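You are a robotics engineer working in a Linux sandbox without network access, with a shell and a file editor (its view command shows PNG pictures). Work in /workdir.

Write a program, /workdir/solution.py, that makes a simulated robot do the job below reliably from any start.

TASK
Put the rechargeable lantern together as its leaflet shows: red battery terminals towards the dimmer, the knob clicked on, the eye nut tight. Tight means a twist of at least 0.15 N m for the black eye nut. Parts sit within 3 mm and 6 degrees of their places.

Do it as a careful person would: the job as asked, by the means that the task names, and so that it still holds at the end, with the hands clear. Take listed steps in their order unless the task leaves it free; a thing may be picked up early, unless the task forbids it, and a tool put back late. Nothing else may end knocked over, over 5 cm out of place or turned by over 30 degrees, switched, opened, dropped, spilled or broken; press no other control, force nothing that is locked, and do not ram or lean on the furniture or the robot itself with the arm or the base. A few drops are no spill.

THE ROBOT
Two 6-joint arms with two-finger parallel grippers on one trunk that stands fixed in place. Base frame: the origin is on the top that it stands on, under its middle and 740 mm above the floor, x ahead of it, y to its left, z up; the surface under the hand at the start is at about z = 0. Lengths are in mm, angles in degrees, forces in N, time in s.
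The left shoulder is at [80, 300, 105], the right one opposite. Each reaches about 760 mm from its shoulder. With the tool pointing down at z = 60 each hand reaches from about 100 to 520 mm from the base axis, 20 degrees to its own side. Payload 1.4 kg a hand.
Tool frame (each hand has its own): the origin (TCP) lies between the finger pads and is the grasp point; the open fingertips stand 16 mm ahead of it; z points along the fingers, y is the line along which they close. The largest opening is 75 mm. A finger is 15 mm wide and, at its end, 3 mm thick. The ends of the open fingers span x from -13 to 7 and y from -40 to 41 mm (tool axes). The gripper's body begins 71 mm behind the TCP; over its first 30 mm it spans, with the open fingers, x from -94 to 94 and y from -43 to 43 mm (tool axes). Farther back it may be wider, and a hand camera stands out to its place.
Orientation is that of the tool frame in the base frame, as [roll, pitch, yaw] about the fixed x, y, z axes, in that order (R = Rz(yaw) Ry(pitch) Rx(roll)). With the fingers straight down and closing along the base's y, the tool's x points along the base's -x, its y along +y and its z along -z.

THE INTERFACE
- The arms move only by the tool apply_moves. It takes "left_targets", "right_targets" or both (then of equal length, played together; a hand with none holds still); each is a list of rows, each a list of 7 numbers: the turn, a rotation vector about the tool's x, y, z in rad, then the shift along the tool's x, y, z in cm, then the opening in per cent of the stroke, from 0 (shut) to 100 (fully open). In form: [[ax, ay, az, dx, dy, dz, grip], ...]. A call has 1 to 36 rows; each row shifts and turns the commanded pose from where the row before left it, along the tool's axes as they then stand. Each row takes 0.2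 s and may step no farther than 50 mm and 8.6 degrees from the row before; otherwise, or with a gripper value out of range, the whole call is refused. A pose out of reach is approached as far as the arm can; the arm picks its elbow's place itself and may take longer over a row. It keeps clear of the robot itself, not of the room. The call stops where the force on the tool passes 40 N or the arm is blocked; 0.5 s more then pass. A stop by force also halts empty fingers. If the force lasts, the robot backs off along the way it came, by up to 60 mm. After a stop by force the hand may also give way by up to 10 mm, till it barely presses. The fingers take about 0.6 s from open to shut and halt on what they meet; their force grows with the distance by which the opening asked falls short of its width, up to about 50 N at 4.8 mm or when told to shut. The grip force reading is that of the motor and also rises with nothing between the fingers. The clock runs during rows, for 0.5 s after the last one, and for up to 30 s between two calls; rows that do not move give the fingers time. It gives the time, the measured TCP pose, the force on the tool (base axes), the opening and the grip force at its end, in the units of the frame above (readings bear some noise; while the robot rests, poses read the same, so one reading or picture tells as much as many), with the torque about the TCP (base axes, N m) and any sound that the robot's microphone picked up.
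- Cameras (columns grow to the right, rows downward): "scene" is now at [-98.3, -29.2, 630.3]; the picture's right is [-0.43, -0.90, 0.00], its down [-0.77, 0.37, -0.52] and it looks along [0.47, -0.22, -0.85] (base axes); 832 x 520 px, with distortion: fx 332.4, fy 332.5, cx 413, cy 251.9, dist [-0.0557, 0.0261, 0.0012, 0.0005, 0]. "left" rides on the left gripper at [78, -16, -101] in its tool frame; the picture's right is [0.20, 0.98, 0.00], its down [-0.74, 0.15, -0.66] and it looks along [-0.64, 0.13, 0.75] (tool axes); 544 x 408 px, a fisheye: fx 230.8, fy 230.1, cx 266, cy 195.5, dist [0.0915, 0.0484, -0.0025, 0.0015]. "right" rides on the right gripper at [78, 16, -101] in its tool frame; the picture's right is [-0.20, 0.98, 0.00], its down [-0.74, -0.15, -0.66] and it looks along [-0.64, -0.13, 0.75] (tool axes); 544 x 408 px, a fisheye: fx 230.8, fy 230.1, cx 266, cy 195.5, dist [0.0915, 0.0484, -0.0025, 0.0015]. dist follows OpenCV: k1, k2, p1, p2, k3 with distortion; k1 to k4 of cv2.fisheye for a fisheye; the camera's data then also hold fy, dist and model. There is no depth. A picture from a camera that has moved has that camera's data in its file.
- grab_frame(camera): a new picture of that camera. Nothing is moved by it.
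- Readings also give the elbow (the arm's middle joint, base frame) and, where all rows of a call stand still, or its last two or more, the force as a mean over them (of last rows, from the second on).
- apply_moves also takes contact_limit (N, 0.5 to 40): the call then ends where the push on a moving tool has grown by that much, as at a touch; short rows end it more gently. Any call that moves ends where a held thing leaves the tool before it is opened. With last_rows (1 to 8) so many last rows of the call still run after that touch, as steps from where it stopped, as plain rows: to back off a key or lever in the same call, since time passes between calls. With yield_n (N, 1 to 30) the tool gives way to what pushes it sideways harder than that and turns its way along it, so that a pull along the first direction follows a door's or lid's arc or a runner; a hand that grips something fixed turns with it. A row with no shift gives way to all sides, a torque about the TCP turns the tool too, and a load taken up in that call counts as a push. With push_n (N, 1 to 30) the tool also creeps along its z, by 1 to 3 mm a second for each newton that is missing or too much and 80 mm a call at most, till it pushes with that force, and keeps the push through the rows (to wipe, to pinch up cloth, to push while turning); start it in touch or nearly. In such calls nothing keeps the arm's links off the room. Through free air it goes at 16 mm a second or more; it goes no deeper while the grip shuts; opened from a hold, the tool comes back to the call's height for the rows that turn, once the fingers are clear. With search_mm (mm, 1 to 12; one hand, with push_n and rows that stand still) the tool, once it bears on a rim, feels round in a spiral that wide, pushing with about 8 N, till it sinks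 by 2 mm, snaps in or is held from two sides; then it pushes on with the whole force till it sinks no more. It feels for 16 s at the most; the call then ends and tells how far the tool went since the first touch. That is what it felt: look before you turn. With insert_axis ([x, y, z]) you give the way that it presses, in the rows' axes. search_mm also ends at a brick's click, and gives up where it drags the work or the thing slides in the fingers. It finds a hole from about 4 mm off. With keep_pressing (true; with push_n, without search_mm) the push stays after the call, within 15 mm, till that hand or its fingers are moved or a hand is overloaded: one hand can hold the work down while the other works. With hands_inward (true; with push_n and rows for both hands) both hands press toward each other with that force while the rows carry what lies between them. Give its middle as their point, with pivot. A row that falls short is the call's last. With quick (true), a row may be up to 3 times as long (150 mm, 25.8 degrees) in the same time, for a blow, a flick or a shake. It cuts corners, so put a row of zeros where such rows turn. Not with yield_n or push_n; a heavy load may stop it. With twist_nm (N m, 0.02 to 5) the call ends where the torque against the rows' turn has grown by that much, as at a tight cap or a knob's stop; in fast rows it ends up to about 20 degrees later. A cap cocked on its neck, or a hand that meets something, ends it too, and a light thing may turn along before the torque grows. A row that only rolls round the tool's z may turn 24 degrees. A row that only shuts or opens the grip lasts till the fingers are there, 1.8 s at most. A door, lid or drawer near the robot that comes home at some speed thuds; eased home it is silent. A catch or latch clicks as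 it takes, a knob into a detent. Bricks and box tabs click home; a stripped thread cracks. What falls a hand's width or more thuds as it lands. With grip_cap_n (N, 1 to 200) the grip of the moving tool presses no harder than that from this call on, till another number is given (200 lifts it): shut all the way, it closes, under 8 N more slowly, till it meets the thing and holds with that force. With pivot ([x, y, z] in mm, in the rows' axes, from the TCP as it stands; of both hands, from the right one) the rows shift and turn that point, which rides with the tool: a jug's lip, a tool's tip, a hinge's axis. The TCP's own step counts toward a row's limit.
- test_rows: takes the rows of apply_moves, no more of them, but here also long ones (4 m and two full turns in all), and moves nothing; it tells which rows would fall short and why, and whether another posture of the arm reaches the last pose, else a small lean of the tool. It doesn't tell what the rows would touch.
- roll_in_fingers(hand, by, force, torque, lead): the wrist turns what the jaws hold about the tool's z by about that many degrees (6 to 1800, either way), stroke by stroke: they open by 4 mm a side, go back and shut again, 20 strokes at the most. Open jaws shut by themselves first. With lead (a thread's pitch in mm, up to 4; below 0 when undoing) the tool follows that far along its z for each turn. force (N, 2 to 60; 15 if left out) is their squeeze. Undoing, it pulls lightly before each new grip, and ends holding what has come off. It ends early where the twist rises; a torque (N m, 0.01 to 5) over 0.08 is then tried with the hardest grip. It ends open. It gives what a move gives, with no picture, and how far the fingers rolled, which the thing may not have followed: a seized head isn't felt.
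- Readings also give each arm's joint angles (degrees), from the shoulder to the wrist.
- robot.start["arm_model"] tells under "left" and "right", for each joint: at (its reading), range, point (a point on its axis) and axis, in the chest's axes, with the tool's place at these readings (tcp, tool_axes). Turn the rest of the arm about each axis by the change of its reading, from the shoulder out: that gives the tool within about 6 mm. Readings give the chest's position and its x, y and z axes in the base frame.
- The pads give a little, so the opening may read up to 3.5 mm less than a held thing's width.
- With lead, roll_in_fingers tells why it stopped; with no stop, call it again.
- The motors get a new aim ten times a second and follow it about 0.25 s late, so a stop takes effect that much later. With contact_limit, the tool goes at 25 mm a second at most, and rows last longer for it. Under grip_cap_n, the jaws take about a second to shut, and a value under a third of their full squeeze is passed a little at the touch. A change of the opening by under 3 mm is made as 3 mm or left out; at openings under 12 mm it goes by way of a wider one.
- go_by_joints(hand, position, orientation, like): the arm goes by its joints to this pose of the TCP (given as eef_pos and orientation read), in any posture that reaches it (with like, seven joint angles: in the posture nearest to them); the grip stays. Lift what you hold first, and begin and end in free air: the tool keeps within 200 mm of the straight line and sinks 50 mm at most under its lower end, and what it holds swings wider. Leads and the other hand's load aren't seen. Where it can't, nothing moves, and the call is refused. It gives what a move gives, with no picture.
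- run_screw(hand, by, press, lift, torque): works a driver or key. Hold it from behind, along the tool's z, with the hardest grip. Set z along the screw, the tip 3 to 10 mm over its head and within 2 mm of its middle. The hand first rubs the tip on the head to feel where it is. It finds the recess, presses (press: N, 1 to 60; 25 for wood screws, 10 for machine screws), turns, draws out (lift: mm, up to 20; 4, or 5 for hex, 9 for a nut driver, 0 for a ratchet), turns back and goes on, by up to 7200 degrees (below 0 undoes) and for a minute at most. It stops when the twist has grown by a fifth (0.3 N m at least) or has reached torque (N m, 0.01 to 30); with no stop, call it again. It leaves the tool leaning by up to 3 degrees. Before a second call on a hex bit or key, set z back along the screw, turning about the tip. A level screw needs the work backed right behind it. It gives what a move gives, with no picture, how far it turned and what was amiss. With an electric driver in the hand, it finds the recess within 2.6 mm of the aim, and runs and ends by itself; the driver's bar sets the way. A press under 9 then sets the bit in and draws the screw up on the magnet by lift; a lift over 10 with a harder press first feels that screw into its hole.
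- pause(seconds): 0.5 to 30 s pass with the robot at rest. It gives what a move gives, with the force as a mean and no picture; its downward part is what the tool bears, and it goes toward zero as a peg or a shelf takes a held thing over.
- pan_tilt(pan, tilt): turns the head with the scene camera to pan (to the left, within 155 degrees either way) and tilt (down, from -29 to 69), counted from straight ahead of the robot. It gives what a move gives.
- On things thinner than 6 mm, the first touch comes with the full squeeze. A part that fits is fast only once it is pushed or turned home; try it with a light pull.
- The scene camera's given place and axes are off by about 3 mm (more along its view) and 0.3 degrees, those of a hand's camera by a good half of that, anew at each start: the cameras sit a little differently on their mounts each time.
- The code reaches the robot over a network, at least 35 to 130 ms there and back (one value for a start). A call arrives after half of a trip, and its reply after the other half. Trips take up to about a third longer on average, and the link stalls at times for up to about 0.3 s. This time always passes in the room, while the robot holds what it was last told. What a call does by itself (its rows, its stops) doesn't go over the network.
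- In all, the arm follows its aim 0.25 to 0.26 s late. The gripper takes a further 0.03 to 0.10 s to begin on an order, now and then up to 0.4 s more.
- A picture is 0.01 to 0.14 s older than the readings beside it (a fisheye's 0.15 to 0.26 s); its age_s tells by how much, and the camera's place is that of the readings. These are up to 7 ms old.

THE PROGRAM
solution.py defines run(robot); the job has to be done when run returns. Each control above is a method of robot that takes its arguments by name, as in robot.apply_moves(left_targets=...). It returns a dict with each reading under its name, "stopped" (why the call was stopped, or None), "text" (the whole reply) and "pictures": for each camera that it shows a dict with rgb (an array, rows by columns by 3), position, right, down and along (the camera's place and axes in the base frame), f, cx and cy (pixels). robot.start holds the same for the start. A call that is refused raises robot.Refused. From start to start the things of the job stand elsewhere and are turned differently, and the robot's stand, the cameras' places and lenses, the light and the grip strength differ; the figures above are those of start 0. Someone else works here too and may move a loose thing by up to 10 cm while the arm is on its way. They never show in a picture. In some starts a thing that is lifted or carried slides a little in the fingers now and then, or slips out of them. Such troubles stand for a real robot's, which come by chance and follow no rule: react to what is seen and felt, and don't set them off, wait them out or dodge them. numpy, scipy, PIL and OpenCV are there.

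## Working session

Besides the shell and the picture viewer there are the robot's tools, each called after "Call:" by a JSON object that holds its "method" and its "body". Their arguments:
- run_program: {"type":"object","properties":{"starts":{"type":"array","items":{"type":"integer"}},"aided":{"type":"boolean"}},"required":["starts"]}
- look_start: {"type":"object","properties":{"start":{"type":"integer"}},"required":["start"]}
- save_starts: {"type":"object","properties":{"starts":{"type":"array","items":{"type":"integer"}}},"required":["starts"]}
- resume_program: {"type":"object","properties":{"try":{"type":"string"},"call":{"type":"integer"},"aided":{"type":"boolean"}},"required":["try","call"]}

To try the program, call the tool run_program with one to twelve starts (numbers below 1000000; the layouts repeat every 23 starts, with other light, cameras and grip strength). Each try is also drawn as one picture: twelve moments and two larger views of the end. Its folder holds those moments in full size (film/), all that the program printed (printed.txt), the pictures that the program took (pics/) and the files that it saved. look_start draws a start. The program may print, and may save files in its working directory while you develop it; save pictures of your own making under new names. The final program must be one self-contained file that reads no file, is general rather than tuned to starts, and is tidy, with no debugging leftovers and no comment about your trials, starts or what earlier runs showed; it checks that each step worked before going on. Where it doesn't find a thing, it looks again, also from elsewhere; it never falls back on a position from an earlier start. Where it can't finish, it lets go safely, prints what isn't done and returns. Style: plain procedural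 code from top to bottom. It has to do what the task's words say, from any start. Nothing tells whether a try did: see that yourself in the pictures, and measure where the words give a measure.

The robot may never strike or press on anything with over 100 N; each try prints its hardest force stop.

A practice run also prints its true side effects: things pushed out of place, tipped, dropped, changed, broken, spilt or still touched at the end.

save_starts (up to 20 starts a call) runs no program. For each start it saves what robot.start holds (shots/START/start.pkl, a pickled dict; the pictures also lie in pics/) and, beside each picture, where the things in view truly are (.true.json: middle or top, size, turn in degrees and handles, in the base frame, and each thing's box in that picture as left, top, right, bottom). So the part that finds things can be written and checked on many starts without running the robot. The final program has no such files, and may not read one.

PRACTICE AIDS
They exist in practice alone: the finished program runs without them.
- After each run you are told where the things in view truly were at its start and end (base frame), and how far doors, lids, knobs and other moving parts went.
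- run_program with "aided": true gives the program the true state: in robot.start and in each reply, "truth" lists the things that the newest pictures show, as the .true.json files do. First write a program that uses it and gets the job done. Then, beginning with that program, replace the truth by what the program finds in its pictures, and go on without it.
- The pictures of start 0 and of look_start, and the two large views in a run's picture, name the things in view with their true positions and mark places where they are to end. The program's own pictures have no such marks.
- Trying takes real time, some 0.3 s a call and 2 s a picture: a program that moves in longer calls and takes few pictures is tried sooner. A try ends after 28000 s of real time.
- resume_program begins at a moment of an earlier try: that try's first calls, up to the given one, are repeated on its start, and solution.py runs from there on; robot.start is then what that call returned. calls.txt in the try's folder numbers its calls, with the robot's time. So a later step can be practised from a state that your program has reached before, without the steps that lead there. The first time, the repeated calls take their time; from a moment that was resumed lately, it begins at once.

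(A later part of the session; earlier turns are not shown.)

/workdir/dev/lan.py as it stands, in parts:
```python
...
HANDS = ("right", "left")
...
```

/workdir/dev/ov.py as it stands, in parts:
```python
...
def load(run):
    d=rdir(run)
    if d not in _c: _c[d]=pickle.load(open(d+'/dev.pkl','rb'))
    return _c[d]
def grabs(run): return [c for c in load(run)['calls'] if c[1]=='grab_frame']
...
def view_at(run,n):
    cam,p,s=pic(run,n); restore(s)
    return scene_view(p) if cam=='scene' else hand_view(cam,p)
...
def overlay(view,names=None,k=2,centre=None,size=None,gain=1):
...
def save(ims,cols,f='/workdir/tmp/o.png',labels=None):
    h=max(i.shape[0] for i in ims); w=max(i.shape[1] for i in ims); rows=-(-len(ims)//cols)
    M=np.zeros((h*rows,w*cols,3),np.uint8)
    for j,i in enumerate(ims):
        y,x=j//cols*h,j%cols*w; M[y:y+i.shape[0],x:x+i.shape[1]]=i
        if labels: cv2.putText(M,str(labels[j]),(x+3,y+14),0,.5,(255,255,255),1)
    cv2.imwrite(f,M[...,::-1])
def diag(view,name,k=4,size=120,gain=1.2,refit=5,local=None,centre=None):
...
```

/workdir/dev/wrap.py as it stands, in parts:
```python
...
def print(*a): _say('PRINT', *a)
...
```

View /workdir/tmp/o.png

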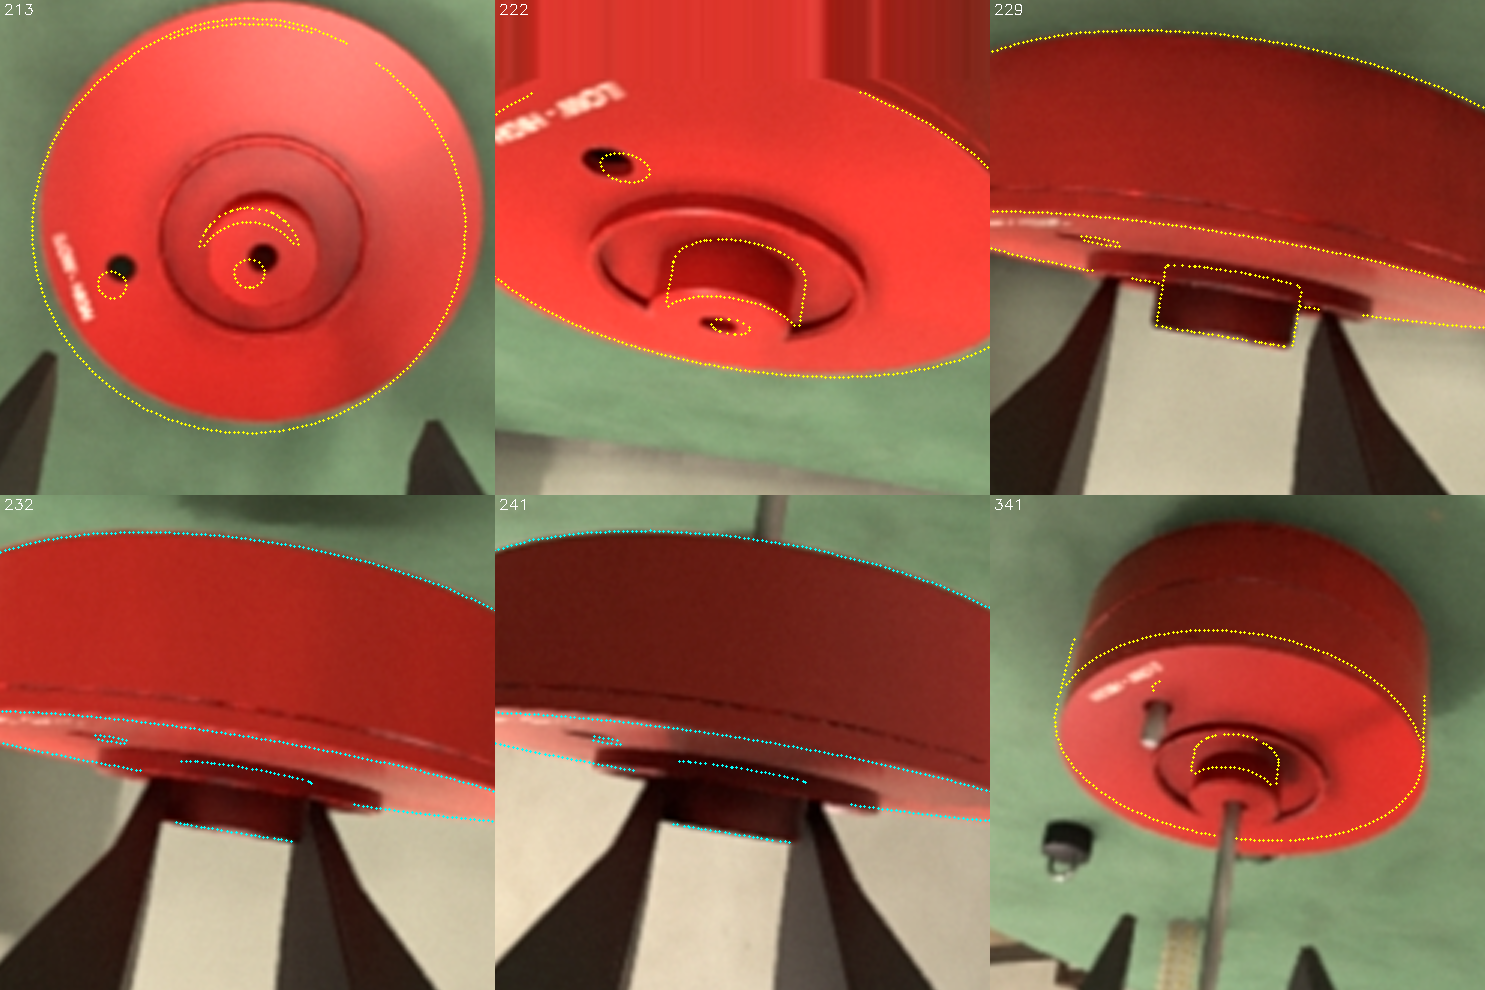

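```bash
cd /workdir/dev; cat sc3.py | head -60; cat t4.py; cat > /tmp/a.py <<'E'
import sys; sys.path.insert(0,'/workdir/dev')
from ov import *
d=load('21_23')
k=0
for n,kk,kw,c in d['calls']:
    if kk=='test_rows' and 'every row' not in c['text']:
        k+=1
        if k in (1,5,40): print({a:b for a,b in c.items() if a not in('truth',)})
d=load('20_65')
for n,kk,kw,c in d['calls']:
    if n==528: print({a:b for a,b in c.items() if a not in('truth',)})
E
python3 /tmp/a.py | cut -c1-2500
```

```text
from sc import *
from scipy.optimize import minimize
def prep(S):
    C=[];R=[];O=[]
    for x in S:
        h,q,g,oj=x[:4]; c,r=body_balls(h,q,g); f=np.array([1,SIDE[h],1]); C.append(c*f); R.append(r)
        O.append(np.array([p[:3,3] for p in link_poses(other_hand(h),oj)[:3]])*f)
    return np.array(C),R[0],np.array(O)
Co,R,Oo=prep(OK); Cb,_,Ob=prep(BAD); g=groups('right',40)
def seg(P,a,b):
    d=b-a; t=(((P-a)*d).sum(-1)/(d*d).sum(-1)).clip(0,1); return norm(P-a-t[...,None]*d,axis=-1)
def parts(p,C,O):
    r=R+np.select([g=='fing',g=='body',g=='motor',g=='wr',g=='fore',(g=='cam')|(g=='boom')],[0,p[0],p[1],p[2],p[3],p[4]],-200)
    D=[]
    for s in (-1,1):
        A=C*[1,s,1]
        D.append(seg(A,np.array([p[5],300-p[6],p[7]]),np.array([p[5],300+p[6],p[7]]))-p[8])
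        D.append(seg(A,np.array([p[9],300,0]),np.array([p[9],300,p[10]]))-p[11])
    D.append(seg(C,np.array([0,0,-50.]),np.array([0,0,p[12]]))-p[13])
    D.append(seg(C,np.array([p[14],0,p[15]]),np.array([p[16],0,450]))-p[17])
    D.append(seg(C,O[:,None,0],O[:,None,1])-p[18])
    D.append(seg(C,O[:,None,1],O[:,None,2])-p[19])
    return (np.array(D)-r).min(-1).T
p0=np.array([0,0,0,0,-20, 60,70,10,50, 60,120,60, 20,70, 0,100,-120,35, 70,70.])
def loss(p,w=2.):
    sm=lambda D: -w*np.log(np.exp(-D/w).sum(1))
    return np.logaddexp(0,-sm(parts(p,Co,Oo))/2).sum()*.3+np.logaddexp(0,sm(parts(p,Cb,Ob))/2).sum()+.002*((p-p0)**2).sum()
keep=parts(p0,Co,Oo).min(1)<45; Co,Oo=Co[keep],Oo[keep]
p=minimize(loss,p0,method='L-BFGS-B',options=dict(maxiter=60)).x
print(p.round()); a=parts(p,Co,Oo);b=parts(p,Cb,Ob)
print('ok',np.percentile(a.min(1),[0,1,5,10]).round(),'bad',np.percentile(b.min(1),[50,75,90,95,99,100]).round())
for j in range(8): print(j,(b.argmin(1)==j).sum(),np.sort(b.min(1)[b.argmin(1)==j])[-4:].round(),np.sort(a[:,j])[:4].round())
from util import *
import sys
def setup(s):
    fake_init(pickle.load(open(f'/workdir/shots/{s}/start.pkl','rb')))
    tr=layout(s); lf=([p for k,p in tr if k=='leaflet']+[shift(1500,0)@turn(Z,-90)])[0]
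    for h in HANDS: arms[h]['calibrated']=h=='right'
    table=lf@shift(0,-300); room.update(table=table,half=np.array([1000,400. if lf[0,3]<1400 else 2000]),clutter=[])
    room['fixed']=[(*(table@shift(y=900))[:2,3],heading(table),3000,500,0,FULL,2000,0),(*(lf@shift(y=-31))[:2,3],heading(lf),218,70,0,FULL,142,2),(*(lf@shift(y=70))[:2,3],heading(lf),215,32,0,FULL,270,0)]
    left=list(PARTS)
    for k,p in tr:
        n=next((n for n in left if KIND[n]==k),None)
        if n: assume_on_table(n,p,1,1); left.remove(n)
    return left
if __name__=='__main__':
  for s in map(int,sys.argv[1:]):
    left=setup(s); t0=time.time()
    if 'base' in left: print(s,'no base'); continue
    b=located('base'); w=workability(b); p=plan_base()
    o=f"{s} miss{left} base {b[:2,3].round()} r {[int(norm(b[:2,3]-shoulder(h)[:2])) for h in HANDS]} w {w:.0f}"
    if p: o+=f" -> {p[0]} {p[2][:2,3]} turn {heading(inv(b)@p[2]):.0f} w {workability(p[2]):.0f}"; things['base']['pose']=p[2]
    o+=f' {time.time()-t0:.0f}s |'
    for n in list(PARTS)[1:]:
        if n in left: continue
        k=[]
        try:
            for _ in range(4):
                h,g,goal=plan_part(n,10); k.append(h[0]+str(TILTS[g[1]]))
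                if goal is None: break
                things[n]['pose']=goal
            else: k.append('LOOP')
        except Trouble: k.append('FAIL')
        o+=f" {n[:3]}:"+'>'.join(k); assume(n,'base',SEAT[n],[1]*6)
    print(o,f'{time.time()-t0:.0f}s',flush=True)
{'stopped': None, 'text': "time: 964.5\nleft_eef_pos: [217.0, 249.0, 23.5]\nleft_orientation: [178.4, -17.8, 45.1]\nleft_ft_force: [-0.1, -1.6, 1.2]\nleft_torque: [-0.02, 0.03, 0.01]\nleft_finger_gap: 56.7\nleft_grasp_force: 0.1\nleft_joint angles: [52.1, -23.3, 0.0, 151.7, 52.3, 107.8, -83.0]\nleft_elbow: [8.0, 367.1, 347.1]\nleft hand out of reach, approached as far as the arm can: row 4 (row 4: the arm would meet the robot's body; short by 4.0 mm and 0.0 degrees)\nright_eef_pos: [15.4, -543.5, 301.0]\nright_orientation: [178.1, 34.9, 77.3]\nright_ft_force: [0.2, 0.0, -2.0]\nright_torque: [-0.01, 0.01, 0.0]\nright_finger_gap: 18.9\nright_grasp_force: 0.0\nright_joint angles: [-101.3, -14.7, 0.0, 78.3, 81.4, 88.9, 1.1]\nright_elbow: [68.9, -254.2, 360.0]\nleft joints allow a turn about the tool's z of: [0.0, -70.0]\nchest position: [0.1, -0.1, 104.9]\nchest axes: [[1.0, 0.0, 0.0], [0.0, 1.0, 0.0], [0.0, 0.0, 1.0]]\nhead pan, tilt: [49.9, 56.1]", 'time': 964.5, 'left_eef_pos': [217.0, 249.0, 23.5], 'left_orientation': [178.4, -17.8, 45.1], 'left_ft_force': [-0.1, -1.6, 1.2], 'left_torque': [-0.02, 0.03, 0.01], 'left_finger_gap': 56.7, 'left_grasp_force': 0.1, 'left_joint angles': [52.1, -23.3, 0.0, 151.7, 52.3, 107.8, -83.0], 'left_elbow': [8.0, 367.1, 347.1], 'left hand out of reach, approached as far as the arm can': "row 4 (row 4: the arm would meet the robot's body; short by 4.0 mm and 0.0 degrees)", 'right_eef_pos': [15.4, -543.5, 301.0], 'right_orientation': [178.1, 34.9, 77.3], 'right_ft_force': [0.2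, 0.0, -2.0], 'right_torque': [-0.01, 0.01, 0.0], 'right_finger_gap': 18.9, 'right_grasp_force': 0.0, 'right_joint angles': [-101.3, -14.7, 0.0, 78.3, 81.4, 88.9, 1.1], 'right_elbow': [68.9, -254.2, 360.0], "left joints allow a turn about the tool's z of": [0.0, -70.0], 'chest position': [0.1, -0.1, 104.9], 'chest axes': [[1.0, 0.0, 0.0], [0.0, 1.0, 0.0], [0.0, 0.0, 1.0]], 'head pan, tilt': [49.9, 56.1]}
```

```bash
cd /workdir/dev; cat > mv.py <<'E'
from ov import *
import sys
# things whose true place changed while they were far from both hands
for r in sys.argv[1:]:
    d=load(r); last={}
    print('==',r)
    for n,k,kw,c in d['calls']:
        t=c.get('truth')
        if not t or 'left_eef_pos' not in c: continue
        cnt={}
        for x in t: cnt.setdefault(x['name'],[]).append(x)
        for name,xs in cnt.items():
            for x in xs:
                p=np.array(x['centre']); old=last.setdefault(name,[])
                dist=[norm(p-o[0]) for o in old]
                near=min(norm(p-np.array(c[h+'_eef_pos'])) for h in HANDS)
                if not old or (len(old)<2 and 'battery' in name and len(xs)>len(old)): old.append([p,n,near]); continue
                j=int(np.argmin(dist))
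                if dist[j]>6 and near>95 and old[j][2]>60 and 'base' not in name or (dist[j]>8 and 'base' in name and near>130): print(n,name,old[j][0],'(call',old[j][1],') ->',p,x['yaw'],x['tilt'],'near',round(near))
                old[j]=[p,n,near]
E
python3 mv.py 20_47 20_48 20_50 20_56 20_65 20_66 | head -60
```

```text
== 20_47
111 blue battery [ 310. -127.   23.] (call 110 ) -> [ 353. -161.   24.] -38.0 35 near 152
111 blue battery [ 353. -161.   24.] (call 111 ) -> [ 310. -127.   23.] -38.0 1 near 126
113 blue battery [ 310. -127.   23.] (call 111 ) -> [ 353. -161.   24.] -38.0 35 near 278
113 blue battery [ 353. -161.   24.] (call 113 ) -> [ 310. -127.   23.] -38.0 1 near 245
115 blue battery [ 310. -127.   23.] (call 113 ) -> [ 353. -161.   24.] -38.0 35 near 493
115 blue battery [ 353. -161.   24.] (call 115 ) -> [ 310. -127.   23.] -38.0 1 near 514
116 blue battery [ 310. -127.   23.] (call 115 ) -> [ 353. -161.   24.] -38.0 35 near 583
116 blue battery [ 353. -161.   24.] (call 116 ) -> [ 310. -127.   23.] -38.0 1 near 584
117 blue battery [ 310. -127.   23.] (call 116 ) -> [ 353. -161.   24.] -38.0 35 near 386
117 blue battery [ 353. -161.   24.] (call 117 ) -> [ 310. -127.   23.] -38.0 1 near 356
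118 blue battery [ 310. -127.   23.] (call 117 ) -> [ 353. -161.   24.] -38.0 35 near 250
118 blue battery [ 353. -161.   24.] (call 118 ) -> [ 310. -127.   23.] -38.0 1 near 223
120 blue battery [ 310. -127.   23.] (call 118 ) -> [ 353. -161.   24.] -38.0 35 near 265
120 blue battery [ 353. -161.   24.] (call 120 ) -> [ 310. -127.   23.] -38.0 1 near 237
122 blue battery [ 310. -127.   23.] (call 120 ) -> [ 353. -161.   24.] -38.0 35 near 293
122 blue battery [ 353. -161.   24.] (call 122 ) -> [ 310. -127.   23.] -38.0 1 near 264
124 blue battery [ 310. -127.   23.] (call 122 ) -> [ 353. -161.   24.] -38.0 35 near 284
124 blue battery [ 353. -161.   24.] (call 124 ) -> [ 310. -127.   23.] -38.0 1 near 250
126 blue battery [ 310. -127.   23.] (call 124 ) -> [ 353. -161.   24.] -38.0 35 near 259
126 blue battery [ 353. -161.   24.] (call 126 ) -> [ 310. -127.   23.] -38.0 1 near 230
128 blue battery [ 310. -127.   23.] (call 126 ) -> [ 353. -161.   24.] -38.0 35 near 261
128 blue battery [ 353. -161.   24.] (call 128 ) -> [ 310. -127.   23.] -38.0 1 near 233
130 blue battery [ 310. -127.   23.] (call 128 ) -> [ 353. -161.   24.] -38.0 35 near 262
130 blue battery [ 353. -161.   24.] (call 130 ) -> [ 310. -127.   23.] -38.0 1 near 234
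131 blue battery [ 310. -127.   23.] (call 130 ) -> [ 353. -161.   24.] -38.0 35 near 262
131 blue battery [ 353. -161.   24.] (call 131 ) -> [ 310. -127.   23.] -38.0 1 near 234
133 blue battery [ 310. -127.   23.] (call 131 ) -> [ 353. -161.   24.] -38.0 35 near 252
133 blue battery [ 353. -161.   24.] (call 133 ) -> [ 310. -127.   23.] -38.0 1 near 224
135 blue battery [ 310. -127.   23.] (call 133 ) -> [ 353. -161.   24.] -38.0 35 near 251
135 blue battery [ 353. -161.   24.] (call 135 ) -> [ 310. -127.   23.] -38.0 1 near 222
136 blue battery [ 310. -127.   23.] (call 135 ) -> [ 353. -161.   24.] -38.0 35 near 251
136 blue battery [ 353. -161.   24.] (call 136 ) -> [ 310. -127.   23.] -38.0 1 near 221
137 blue battery [ 310. -127.   23.] (call 136 ) -> [ 353. -161.   24.] -38.0 35 near 250
137 blue battery [ 353. -161.   24.] (call 137 ) -> [ 310. -127.   23.] -38.0 1 near 221
139 blue battery [ 310. -127.   23.] (call 137 ) -> [ 353. -161.   24.] -38.0 35 near 250
139 blue battery [ 353. -161.   24.] (call 139 ) -> [ 310. -127.   23.] -38.0 1 near 221
140 blue battery [ 310. -127.   23.] (call 139 ) -> [ 353. -161.   24.] -38.0 35 near 259
140 blue battery [ 353. -161.   24.] (call 140 ) -> [ 310. -127.   23.] -38.0 1 near 231
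142 blue battery [ 310. -127.   23.] (call 140 ) -> [ 353. -161.   24.] -38.0 35 near 277
142 blue battery [ 353. -161.   24.] (call 142 ) -> [ 310. -127.   23.] -38.0 1 near 225
144 blue battery [ 310. -127.   23.] (call 142 ) -> [ 353. -161.   24.] -38.0 35 near 268
144 blue battery [ 353. -161.   24.] (call 144 ) -> [ 310. -127.   23.] -38.0 1 near 214
145 blue battery [ 310. -127.   23.] (call 144 ) -> [ 353. -161.   24.] -38.0 35 near 267
145 blue battery [ 353. -161.   24.] (call 145 ) -> [ 310. -127.   23.] -38.0 1 near 213
146 blue battery [ 310. -127.   23.] (call 145 ) -> [ 353. -161.   24.] -38.0 35 near 269
146 blue battery [ 353. -161.   24.] (call 146 ) -> [ 310. -127.   23.] -38.0 1 near 214
147 blue battery [ 310. -127.   23.] (call 146 ) -> [ 353. -161.   24.] -38.0 35 near 269
147 blue battery [ 353. -161.   24.] (call 147 ) -> [ 310. -127.   23.] -38.0 1 near 214
148 blue battery [ 310. -127.   23.] (call 147 ) -> [ 353. -161.   24.] -38.0 35 near 269
148 blue battery [ 353. -161.   24.] (call 148 ) -> [ 310. -127.   23.] -38.0 1 near 214
149 blue battery [ 310. -127.   23.] (call 148 ) -> [ 353. -161.   24.] -38.0 35 near 278
149 blue battery [ 353. -161.   24.] (call 149 ) -> [ 310. -127.   23.] -38.0 1 near 226
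150 blue battery [ 310. -127.   23.] (call 149 ) -> [ 353. -161.   24.] -38.0 35 near 583
150 blue battery [ 353. -161.   24.] (call 150 ) -> [ 310. -127.   23.] -38.0 1 near 584
151 blue battery [ 310. -127.   23.] (call 150 ) -> [ 353. -161.   24.] -38.0 35 near 583
151 blue battery [ 353. -161.   24.] (call 151 ) -> [ 310. -127.   23.] -38.0 1 near 584
152 blue battery [ 310. -127.   23.] (call 151 ) -> [ 353. -161.   24.] -38.0 35 near 171
152 blue battery [ 353. -161.   24.] (call 152 ) -> [ 310. -127.   23.] -38.0 1 near 169
153 blue battery [ 310. -127.   23.] (call 152 ) -> [ 353. -161.   24.] -38.0 35 near 289Traceback (most recent call last):
  File "/workdir/dev/mv.py", line 19, in <module>
    if dist[j]>6 and near>95 and old[j][2]>60 and 'base' not in name or (dist[j]>8 and 'base' in name and near>130): print(n,name,old[j][0],'(call',old[j][1],') ->',p,x['yaw'],x['tilt'],'near',round(near))
                                                                                                                     ~~~~~^^^^^^^^^^^^^^^^^^^^^^^^^^^^^^^^^^^^^^^^^^^^^^^^^^^^^^^^^^^^^^^^^^^^^^^^^^^^^^^^^^^
BrokenPipeError: [Errno 32] Broken pipe
```

```bash
cd /workdir/dev; grep -E "TRUTH|PRINT" /workdir/runs/020_start47/log.txt | cut -c1-260 | head -16; ./lg 20_47 96 160 | head -60; python3 mv.py 20_47 20_48 20_50 20_56 20_65 20_66 | grep -v "blue battery \[ 3[15][03]. -1[26]" | head -40; ls /workdir/runs/021_start23; grep -n "test_rows" -r /workdir/dev/*.py | head
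```

```text
[  28] TRUTH [('tern base', [329.0, -145.0, 79.0], -38.0, 0, [0.0, 159.0])]
[  72] TRUTH [('tern base', [328.0, -145.0, 79.0], -38.0, 0, [0.0, 159.0]), ('e battery', [352.0, -161.0, 24.0], -38.0, 35, [4.0, 45.0]), ('e battery', [227.0, -248.0, 17.0], 114.0, 0, [0.0, 35.0])]
[ 112] TRUTH [('tern base', [328.0, -145.0, 79.0], -38.0, 0, [0.0, 159.0]), ('e battery', [353.0, -161.0, 24.0], -38.0, 35, [4.0, 45.0]), ('e battery', [310.0, -127.0, 23.0], -38.0, 1, [6.0, 41.0])]
[ 189] TRUTH [('tern base', [328.0, -146.0, 79.0], -38.0, 0, [0.0, 159.0]), ('er switch', [305.0, -176.0, 31.0], -38.0, 0, [4.0, 58.0])]
[ 248] TRUTH [('tern base', [328.0, -146.0, 79.0], -38.0, 0, [0.0, 159.0]), ('tern deck', [329.0, -145.0, 42.0], -38.0, 0, [24.0, 59.0])]
[ 291] TRUTH [('tern base', [328.0, -145.0, 79.0], -38.0, 0, [0.0, 159.0]), ('mmer knob', [305.0, -175.0, 56.0], 42.0, 0, [48.0, 63.0])]
[ 304] PRINT Trying again: the reflector cannot be seated as it is held.
[ 348] TRUTH [('tern base', [329.0, -145.0, 79.0], -38.0, 0, [0.0, 159.0]), ('ctor ring', [328.0, -145.0, 54.0], -127.0, 0, [47.0, 60.0])]
[ 395] TRUTH [('tern base', [328.0, -145.0, 79.0], -38.0, 0, [0.0, 159.0]), ('mp column', [328.0, -144.0, 91.0], -177.0, 0, [59.0, 123.0])]
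[ 430] TRUTH [('tern base', [328.0, -145.0, 79.0], -38.0, 0, [0.0, 159.0]), ('ear globe', [329.0, -145.0, 89.0], -163.0, 0, [47.0, 131.0])]
[ 478] TRUTH [('tern base', [329.0, -145.0, 79.0], -38.0, 0, [0.0, 159.0]), ('tern hood', [329.0, -146.0, 139.0], -143.0, 0, [125.0, 152.0])]
[ 780] PRINT Trying again: the nut is not on the rod.
[ 864] PRINT Trying again: the nut does not show.
[ 989] PRINT Trying again: the nut does not show.
[1102] PRINT Trying again: the nut does not show.
[1246] PRINT Trying again: the nut does not show.
[ 96] settle(right,<300.1,-124.5,54.0,-40>,0.8,[-14, 1, 34]) err [-0.31 -0.32 0.12] [-0.07 0.15 -0.17]
[ 97] feel_in(right,second battery,<300.1,-124.5,41.0,-40>,10,False)
[ 106] -> <299.7,-125.1,41.0,-40> 
[ 107] -> 0.0 
[ 107] release(right,second battery,base,<-26.0,3.0,4.5,0>,45)
[ 112] refine(right,second battery,5) -> True q0.90 s5 [-26.27 2.95 4.94] tilt [ 0.67 -0.01]
[ 112] refine(right,first battery) -> False q0.37 s9 [23.73 2.89 3.63] tilt [-0.82 0.3 ]
[ 112] -> True errors [-0.96 0.15 0.3 1.25 -0.21 -1.03] [ 1.42 2.44 -2.94 -0.03 -0.39 -0.06]
[ 112] TRUTH [('tern base', [328.0, -145.0, 79.0], -38.0, 0, [0.0, 159.0]), ('e battery', [353.0, -161.0, 24.0], -38.0, 35, [4.0, 45.0]), ('e battery', [310.0, -127.0, 23
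[ 114] -> True errors [-0.99 0.16 0.27 1.27 -0.2 -1.04] [ 1.42 2.52 -2.81 -0.03 -0.38 -0.06]
[ 114] plan_part(dimmer,10)
[ 114] -> (left,(1,10,9),<140.0,0.0,0.0,0>) tilt -10
[ 119] refine(left,second battery) -> True q0.56 s0 [-26.26 3.01 5.23] tilt [ 0.72 -0.15]
[ 125] refine(left,second battery) -> True q0.52 s1 [-26.32 3.07 5.29] tilt [ 0.74 -0.42]
[ 127] refine(left,first battery) -> False q0.37 s5 [23.71 2.92 3.63] tilt [-0.82 0.3 ]
[ 127] -> True errors [ 0.14 -0.01 0.55 -1.02 -1.56 -1.4 ] [ 0.53 -1.15 -1.73 0.05 0.15 0.04]
[ 127] -> False 
[ 129] refine(left,first battery) -> False q0.33 s3 [23.71 2.91 3.63] tilt [-0.82 0.3 ]
[ 129] -> True errors [ 0.15 -0.01 0.57 -1.04 -1.56 -1.39] [ 0.45 -1.09 -1.75 0.04 0.16 0.04]
[ 129] plan_part(dimmer,10)
[ 129] -> (left,(1,10,9),<140.0,0.0,0.0,0>) tilt -10
[ 129] pick(left,dimmer,(1,10,9))
[ 132] refine(left,first battery) -> False q0.26 s5 [23.71 2.92 3.63] tilt [-0.82 0.3 ]
[ 132] refine(left,second battery) -> True q0.60 s2 [-26.3 3.17 5.4 ] tilt [ 0.66 -0.71]
[ 133] settle(left,<355.1,85.6,59.0,147>,1.5) err [-0.09 -1.06 -0.64] [ 0.26 -0.02 0.03]
[ 134] refine(left,first battery) -> False q0.31 s15 [23.71 2.92 3.62] tilt [-0.83 0.3 ]
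[ 134] refine(left,second battery) -> True q0.77 s1 [-26.28 3.25 5.47] tilt [ 0.58 -0.86]
[ 137] settle(left,<355.2,85.7,34.0,147>,0.7) err [ 0.58 0.08 -0.11] [-0.22 -0.25 -0.03]
[ 138] refine(left,dimmer,6) -> True q0.84 s1 <355.0,85.9,-0.1,57>
[ 139] set_gap(left,0){'grip_cap_n': 35} gap 29.2 force 31.9
[ 141] check_hold(left,dimmer) -> True q0.93 s4 d[ 0.68 -0.65 -0.61 0.07 0.32 -0.01] held [ 5.97 0.68 33.99] mid [356.25 86.33 78.74] yaw 57 tilt 0.3 TRUE [354.0, 90.0, 7
[ 141] put_down(left,dimmer,<140.0,0.0,0.0,0>)
[ 143] check_hold(left,dimmer) -> True q0.85 s2 d[ 0.09 -0.41 -0.37 -0.19 0.08 -0. ] held [ 5.63 0.77 34.43] mid [139.23 1.48 80.64] yaw 0 tilt 0.2 TRUE [137.0, 5.0, 78.0
[ 145] settle(left,<139.0,0.5,40.9,90>,1.5) err [ 0.46 -0.01 -1.21] [0.11 0.07 0.2 ]
[ 146] release(left,dimmer,None,<140.0,0.0,0.0,0>,55)
[ 149] -> False 
[ 154] refine(right,second battery) -> True q0.56 s2 [-26.33 3.36 5.49] tilt [ 0.54 -0.92]
[ 154] -> True errors [-1.29 0.13 0.28 1.31 -0.21 -1.04] [ 1.38 2.44 -2.74 -0. -0.4 -0.06]
[ 154] plan_part(dimmer,24)
[ 154] -> (right,(1,4,27),None) tilt -40
[ 154] pick(right,dimmer,(1,4,27))
[ 159] settle(right,<137.9,0.2,59.1,-91>,1.5) err [ 0.56 -0.09 1.3 ] [ 0.22 -0.17 -0.02]
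== 20_47
598 blue battery [ 311. -128.   23.] (call 597 ) -> [ 353. -162.   24.] -38.0 35 near 165
599 blue battery [ 311. -128.   23.] (call 598 ) -> [ 353. -162.   24.] -38.0 35 near 165
600 blue battery [ 311. -128.   23.] (call 599 ) -> [ 353. -162.   24.] -38.0 35 near 165
601 blue battery [ 311. -128.   23.] (call 600 ) -> [ 353. -162.   24.] -38.0 35 near 165
602 blue battery [ 311. -128.   23.] (call 601 ) -> [ 353. -162.   24.] -38.0 35 near 165
603 blue battery [ 311. -128.   23.] (call 602 ) -> [ 353. -162.   24.] -38.0 35 near 165
604 blue battery [ 311. -128.   23.] (call 603 ) -> [ 353. -162.   24.] -39.0 35 near 164
605 blue battery [ 311. -128.   23.] (call 604 ) -> [ 353. -162.   24.] -39.0 35 near 165
606 blue battery [ 311. -128.   23.] (call 605 ) -> [ 353. -162.   24.] -39.0 35 near 165
607 blue battery [ 311. -128.   23.] (call 606 ) -> [ 353. -162.   24.] -39.0 35 near 164
609 blue battery [ 311. -128.   23.] (call 607 ) -> [ 353. -162.   24.] -39.0 35 near 167
610 blue battery [ 311. -128.   23.] (call 609 ) -> [ 353. -162.   24.] -39.0 35 near 166
611 blue battery [ 311. -128.   23.] (call 610 ) -> [ 353. -162.   24.] -39.0 35 near 164
612 blue battery [ 311. -128.   23.] (call 611 ) -> [ 353. -162.   24.] -39.0 35 near 164
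613 blue battery [ 311. -128.   23.] (call 612 ) -> [ 353. -162.   25.] -38.0 35 near 165
630 blue battery [ 311. -128.   23.] (call 629 ) -> [ 353. -162.   24.] -39.0 35 near 164
631 blue battery [ 311. -128.   23.] (call 630 ) -> [ 353. -163.   24.] -39.0 35 near 165
633 blue battery [ 311. -128.   23.] (call 632 ) -> [ 352. -163.   24.] -39.0 35 near 164
633 blue battery [ 352. -163.   24.] (call 633 ) -> [ 310. -128.   23.] -39.0 1 near 163
634 blue battery [ 352. -163.   24.] (call 634 ) -> [ 311. -128.   23.] -39.0 1 near 163
635 blue battery [ 311. -128.   23.] (call 634 ) -> [ 352. -163.   24.] -39.0 35 near 164
635 blue battery [ 352. -163.   24.] (call 635 ) -> [ 311. -128.   23.] -39.0 1 near 162
636 blue battery [ 311. -128.   23.] (call 635 ) -> [ 352. -163.   24.] -39.0 35 near 165
636 blue battery [ 352. -163.   24.] (call 636 ) -> [ 311. -128.   23.] -39.0 1 near 163
637 blue battery [ 311. -128.   23.] (call 636 ) -> [ 352. -163.   24.] -39.0 35 near 164
637 blue battery [ 352. -163.   24.] (call 637 ) -> [ 311. -128.   23.] -39.0 1 near 163
638 blue battery [ 311. -128.   23.] (call 637 ) -> [ 352. -163.   24.] -39.0 35 near 164
638 blue battery [ 352. -163.   24.] (call 638 ) -> [ 311. -128.   23.] -39.0 1 near 164
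640 blue battery [ 311. -128.   23.] (call 638 ) -> [ 352. -163.   24.] -39.0 35 near 164
640 blue battery [ 352. -163.   24.] (call 640 ) -> [ 310. -128.   23.] -39.0 1 near 165
641 blue battery [ 352. -163.   24.] (call 641 ) -> [ 310. -128.   23.] -39.0 1 near 164
642 blue battery [ 352. -163.   24.] (call 642 ) -> [ 310. -128.   23.] -39.0 1 near 164
643 blue battery [ 352. -163.   24.] (call 643 ) -> [ 310. -128.   23.] -39.0 2 near 164
644 blue battery [ 352. -163.   24.] (call 644 ) -> [ 310. -128.   23.] -39.0 2 near 164
645 blue battery [ 352. -163.   24.] (call 645 ) -> [ 310. -128.   23.] -39.0 1 near 163
646 blue battery [ 352. -163.   24.] (call 646 ) -> [ 310. -128.   23.] -39.0 2 near 163
647 blue battery [ 352. -163.   24.] (call 647 ) -> [ 311. -128.   23.] -39.0 1 near 163
648 blue battery [ 311. -128.   23.] (call 647 ) -> [ 352. -163.   24.] -39.0 35 near 164
648 blue battery [ 352. -163.   24.] (call 648 ) -> [ 311. -128.   23.] -39.0 1 near 162
calls.txt
dev.pkl
film
film.png
log.txt
pics
printed.txt
rows.pkl
solution.pyTraceback (most recent call last):
  File "/workdir/dev/mv.py", line 19, in <module>
    if dist[j]>6 and near>95 and old[j][2]>60 and 'base' not in name or (dist[j]>8 and 'base' in name and near>130): print(n,name,old[j][0],'(call',old[j][1],') ->',p,x['yaw'],x['tilt'],'near',round(near))
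                                                                                                                     ~~~~~^^^^^^^^^^^^^^^^^^^^^^^^^^^^^^^^^^^^^^^^^^^^^^^^^^^^^^^^^^^^^^^^^^^^^^^^^^^^^^^^^^^
BrokenPipeError: [Errno 32] Broken pipe
```

```bash
cd /workdir/dev; SKIP='XXXX|park' W=210 ./lg 20_47 28 72 | head -70; cat > tr.py <<'E'
from ov import *
import sys
# tr.py run from to word... : true poses as they change
r,a,b=sys.argv[1],int(sys.argv[2]),int(sys.argv[3]); last=None
for n,k,kw,c in load(r)['calls']:
    t=c.get('truth')
    if t and a<=n<=b:
        s=[(x['name'][-6:],*[int(v) for v in x['centre']],int(x['yaw']),x['tilt'],x['foot_top_z'][0]) for x in t if any(w in x['name'] for w in sys.argv[4:])]
        if s!=last: print(n,k[:5],*s, [c.get(h+'_finger_gap') for h in HANDS])
        last=s
E
python3 tr.py 20_47 28 72 battery
```

```text
[ 28] sight(right,base) -> True m0.68 q0.92 s14 <325.4,-148.0,0.0,-39>
[ 28] sight(right,first battery) -> True m0.73 q0.83 s4 <181.5,-75.9,0.0,-179>
[ 28] sight(right,globe) -> True m0.58 q0.56 s5 <492.1,-219.6,0.0,-0>
[ 28] sight(right,reflector) -> True m0.92 q0.90 s2 <431.3,-320.6,-0.0,-0>
[ 28] -> True 
[ 28] -> True errors [-0.85 0.12 0.38 1.14 -0.33 -1.07] [ 1.84 1.71 -3.55 -0.04 -0.32 -0.04]
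[ 28] plan_base()
[ 28] -> True 
[ 28] TRUTH [('tern base', [329.0, -145.0, 79.0], -38.0, 0, [0.0, 159.0])]
[ 28] place_part(first battery)
[ 28] locate(first battery)
[ 28] examine(right,first battery)
[ 29] travel(right,[64, 9, 102, 70, 90, -11]) miss [ 0.43 0.41 0.57 -0.69 0.12 0.3 ]
[ 29] look(right,first battery)
[ 30] sight(right,first battery) -> True m0.81 q0.88 s1 <180.8,-75.6,0.0,-179>
[ 30] sight(right,deck) -> True m0.99 q0.91 s4 <263.7,34.3,0.0,-47>
[ 30] sight(right,base) -> True m0.80 q0.81 s8 <324.7,-148.0,0.0,-39>
[ 30] sight(right,knob) -> True m0.89 q0.81 s1 <85.1,75.1,0.0,0>
[ 30] -> True 
[ 30] -> True errors [-0.98 0.12 0.39 1.14 -0.27 -1.05] [ 1.72 1.72 -3.52 -0.01 -0.32 -0.04]
[ 30] plan_part(first battery,10)
[ 30] -> (right,(3,15,18),None) tilt 15
[ 30] pick(right,first battery,(3,15,18))
[ 31] set_gap(right,63) gap 63.0 force 0.1
[ 32] travel(right,[82, -10, 125, 63, 105, -99]) miss [-0.1 -0.56 -0.51 0.31 -0.5 0.01]
[ 32] look(right,first battery)
[ 33] sight(right,first battery) -> True m0.69 q0.71 s2 <181.3,-75.9,0.0,-179>
[ 33] sight(right,deck) -> True m0.97 q0.90 s4 <264.1,34.4,0.0,-47>
[ 33] sight(right,second battery) -> True m0.59 q0.82 s3 <221.7,-250.4,-0.0,113>
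[ 33] -> True 
[ 35] settle(right,<177.0,-76.1,62.2,1>,1.5) err [ 0.72 -0.51 0.31] [-0.14 0.5 -0.15]
[ 35] look(right,first battery)
[ 36] sight(right,first battery) -> True m0.72 q0.86 s2 <181.5,-76.0,0.0,-179>
[ 36] sight(right,deck) -> True m0.98 q0.92 s2 <264.2,34.3,0.0,-47>
[ 36] sight(right,second battery) -> True m0.63 q0.76 s2 <221.7,-250.4,-0.0,112>
[ 36] -> True 
[ 40] settle(right,<177.0,-76.1,37.2,1>,0.7) err [ 0.04 -1.37 -0.36] [-0.08 -0.04 0.27]
[ 41] refine(right,first battery,6) -> True q0.81 s2 <181.7,-76.0,0.0,-179>
[ 42] set_gap(right,0){'grip_cap_n': 35} gap 49.5 force 32.1
[ 44] check_hold(right,first battery) -> True q0.72 s1 d[-0.33 0.17 -0.32 0.1 -0.04 -0.08] held [-5.14 0.17 36.08] mid [182.89 -78.52 71.56] yaw 180 tilt 0.3 TRUE [184.0, -77.0, 71.0] -179.0 0
[ 44] -> True 
[ 44] seat(right,first battery)
[ 44] approach_seat(right,first battery)
[ 46] travel(right,[13, 25, 88, 77, 78, 51]) miss [-0.08 0.38 -0.52 -0.13 0.26 0.23]
[ 47] check_hold(right,first battery) -> True q0.80 s7 d[ 6.61 -0.26 -3.88 -0.29 -13.66 0.84] held [-12.53 -0.09 38.11] mid [ 352.12 -164.49 62.53] yaw -38 tilt 14.0 TRUE [355.0, -157.0, 64.0] -38.0 3
[ 47] look(right,base)
[ 48] sight(right,base) -> True m0.92 q0.88 s3 <324.9,-148.4,0.0,-39>
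[ 48] sight(right,second battery) -> True m0.46 q0.56 s7 <221.4,-250.3,-0.1,112>
[ 48] -> True 
[ 48] -> 0.0 
[ 49] settle(right,<352.1,-167.2,57.7,140>,1.5,[-13, 0, 38]) err [ 0.99 0.24 -0.14] [-0.13 -0.6 -0.44]
[ 50] refine(right,first battery) -> True q0.84 s1 d[ 0.04 -0.25 -0.07 -0.39 -0.02 -0.16] [-13.91 -2.19 41.46]
[ 50] refine(right,base) -> True q0.84 s8 <324.5,-148.5,0.1,-39>
[ 53] settle(right,<351.9,-167.3,56.8,141>,0.8,[-13, 0, 38]) err [ 0.45 -0.23 0.31] [-0.05 0.16 -0.03]
[ 54] glide(right,<351.9,-167.3,56.8,141>,4){'free': False} err [-0.34 0.67 0.21] [ 0.1 0.16 -0.12]
[ 54] sink(right,<351.9,-167.3,43.8,141>,13){'slack': 5} -> True h 13.2
[ 54] feel_in(right,first battery,<351.9,-167.3,43.8,141>,10,False)
[ 55] glide(right,<351.9,-167.3,54.5,141>,4){'free': False} err [-0.77 -0.62 0.51] [0.21 0.16 0.24]
[ 56] glide(right,<351.9,-167.3,52.0,141>,4){'free': False} err [-1.67 0.08 1.51] [ 0.26 0.17 -0.02]
[ 57] glide(right,<351.9,-167.3,49.5,141>,4){'free': False} err [-0.8 -0.33 2.59] [0.11 0.07 0.06]
[ 57] sink(right,<351.9,-167.3,43.8,141>,4,2.5) -> False h 8.3
[ 59] glide(right,<351.9,-166.8,49.1,141>,4){'free': False} err [-0.56 -0.5 2.17] [-0.08 -0.03 0.07]
[ 61] glide(right,<351.6,-167.8,48.7,141>,4){'free': False} err [0.01 0.17 1.28] [-0.09 -0.03 -0.11]
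[ 62] glide(right,<351.6,-167.8,47.8,141>,4){'free': False} err [0.1 0.17 2.06] [-0.13 -0.13 0.15]
[ 62] sink(right,<351.6,-167.8,43.8,141>,4,2.5) -> True h 6.1
[ 62] -> <351.6,-167.8,43.8,141> 
[ 63] glide(right,<351.6,-167.8,41.8,141>,4){'free': False} err [-0.1 0.37 7.1 ] [-0.33 0.07 0.16]
[ 63] sink(right,<351.6,-167.8,43.8,141>,-2.5) -> False h 5.2
[ 63] -> 0.0 
[ 63] release(right,first battery,base,<26.0,3.0,4.5,0>,45)
28 grab_ ('attery', 185, -75, 17, -179, 0, 0.0) ('attery', 227, -248, 17, 114, 0, 0.0) [None, None]
42 apply ('attery', 185, -76, 17, -179, 0, 0.0) ('attery', 227, -248, 17, 114, 0, 0.0) [49.5, 75.0]
43 apply ('attery', 184, -77, 71, -179, 0, 53.0) ('attery', 227, -248, 17, 114, 0, 0.0) [49.5, 75.0]
45 apply ('attery', 367, -83, 146, -5, 27, 120.0) ('attery', 227, -248, 17, 114, 0, 0.0) [49.5, 75.0]
46 apply ('attery', 355, -157, 64, -38, 3, 47.0) ('attery', 227, -248, 17, 114, 0, 0.0) [49.5, 75.0]
49 apply ('attery', 350, -156, 39, -38, 11, 20.0) ('attery', 227, -248, 17, 114, 0, 0.0) [49.5, 75.0]
51 apply ('attery', 350, -157, 38, -38, 11, 19.0) ('attery', 227, -248, 17, 114, 0, 0.0) [49.5, 75.0]
52 apply ('attery', 347, -157, 37, -39, 12, 18.0) ('attery', 227, -248, 17, 114, 0, 0.0) [49.5, 75.0]
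53 apply ('attery', 348, -157, 38, -38, 12, 18.0) ('attery', 227, -248, 17, 114, 0, 0.0) [49.5, 75.0]
54 apply ('attery', 348, -157, 37, -38, 12, 18.0) ('attery', 227, -248, 17, 114, 0, 0.0) [49.5, 75.0]
55 apply ('attery', 347, -157, 35, -39, 12, 16.0) ('attery', 227, -248, 17, 114, 0, 0.0) [49.5, 75.0]
56 apply ('attery', 347, -157, 34, -39, 12, 15.0) ('attery', 227, -248, 17, 114, 0, 0.0) [49.5, 75.0]
57 apply ('attery', 347, -157, 33, -38, 12, 13.0) ('attery', 227, -248, 17, 114, 0, 0.0) [49.5, 75.0]
58 apply ('attery', 347, -157, 33, -39, 12, 14.0) ('attery', 227, -248, 17, 114, 0, 0.0) [49.5, 75.0]
59 apply ('attery', 348, -157, 32, -39, 12, 12.0) ('attery', 227, -248, 17, 114, 0, 0.0) [49.5, 75.0]
60 apply ('attery', 347, -157, 32, -38, 12, 13.0) ('attery', 227, -248, 17, 114, 0, 0.0) [49.5, 75.0]
61 apply ('attery', 348, -157, 30, -38, 12, 11.0) ('attery', 227, -248, 17, 114, 0, 0.0) [49.5, 75.0]
62 apply ('attery', 348, -157, 30, -39, 12, 11.0) ('attery', 227, -248, 17, 114, 0, 0.0) [49.5, 75.0]
65 apply ('attery', 352, -161, 24, -38, 35, 4.0) ('attery', 227, -248, 17, 114, 0, 0.0) [56.5, 75.0]
```

```bash
cd /workdir/dev; cat > /tmp/a.py <<'E'
import sys; sys.path.insert(0,'/workdir/dev')
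from ov import *
ims=[]
for n in (44,47,50):
    v=view_at('20_47',n); ims.append(diag(v,'first battery',4,125,1.5,refit=4))
v=view_at('20_47',47); ims.append(overlay(v,[],4,'first battery',125,1.5))
v=view_at('20_47',48); ims.append(diag(v,'first battery',4,125,1.5,refit=0))
g=[c[0] for c in grabs('20_47') if 63<c[0]<75]; print(g)
v=view_at('20_47',g[0]); ims.append(overlay(v,['first battery','base'],4,'first battery',125,1.5))
save(ims,3,labels=(44,47,50,47,48,g[0]))
E
python3 /tmp/a.py;  SKIP='XXXX|park' W=210 ./lg 20_47 63 72
```

```text
[68, 70, 72, 74]
[ 63] glide(right,<351.6,-167.8,41.8,141>,4){'free': False} err [-0.1 0.37 7.1 ] [-0.33 0.07 0.16]
[ 63] sink(right,<351.6,-167.8,43.8,141>,-2.5) -> False h 5.2
[ 63] -> 0.0 
[ 63] release(right,first battery,base,<26.0,3.0,4.5,0>,45)
[ 65] set_gap(right,56.0) gap 56.5 force 0.0
[ 66] examine(right,first battery)
[ 67] travel(right,[10, 23, 86, 78, 80, 54]) miss [-0.08 0.1 -0.38 0.63 -0.22 -0.01]
[ 67] look(right,first battery)
[ 68] sight(right,base) -> True m0.76 q0.89 s2 <324.3,-148.3,0.1,-39>
[ 68] refine(right,first battery,5) -> False q0.46 s43 [26. 3. 4.5] tilt [ 0. -0.]
[ 68] sight(right,second battery) -> True m0.47 q0.61 s5 <221.3,-250.4,-0.1,113>
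[ 68] sight(right,reflector) -> True m0.82 q0.84 s0 <430.9,-321.5,-0.0,-0>
[ 68] -> False 
[ 69] travel(right,[14, -9, 100, 71, 72, -44]) miss [-0.07 -0.57 0.52 -0.08 -0.36 0.25]
[ 69] look(right,first battery)
[ 70] sight(right,base) -> True m0.67 q0.90 s7 <324.3,-148.7,0.1,-39>
[ 70] refine(right,first battery,5) -> False q0.23 s5 [26. 3. 4.5] tilt [ 0. -0.]
[ 70] sight(right,globe) -> True m0.73 q0.54 s0 <491.7,-220.4,-0.0,-0>
[ 70] sight(right,reflector) -> True m0.94 q0.89 s2 <431.1,-321.5,-0.0,-0>
[ 70] -> False 
[ 71] travel(right,[62, -15, 115, 74, 114, -104]) miss [ 0.05 0.64 -0.03 -0.23 -0.05 -0.12]
[ 71] look(right,first battery)
[ 72] sight(right,base) -> True m0.78 q0.81 s2 <324.3,-148.9,0.1,-39>
[ 72] refine(right,first battery,5) -> True q0.52 s27 [23.86 2.83 3.68] tilt [-0.81 0.29]
[ 72] sight(right,deck) -> True m0.96 q0.90 s2 <263.9,34.4,0.0,-47>
[ 72] sight(right,second battery) -> True m0.42 q0.50 s2 <221.4,-250.5,-0.1,113>
[ 72] -> True 
[ 72] -> True errors [-0.95 0.15 0.37 1.25 -0.17 -1.03] [ 1.38 2.37 -3.45 -0.04 -0.36 -0.05]
[ 72] -> True 
[ 72] TRUTH [('tern base', [328.0, -145.0, 79.0], -38.0, 0, [0.0, 159.0]), ('e battery', [352.0, -161.0, 24.0], -38.0, 35, [4.0, 45.0]), ('e battery', [227.0, -248.0, 17.0], 114.0, 0, [0.0, 35.0])]
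[ 72] place_part(second battery)
[ 72] locate(second battery)
[ 72] examine(right,second battery)
```

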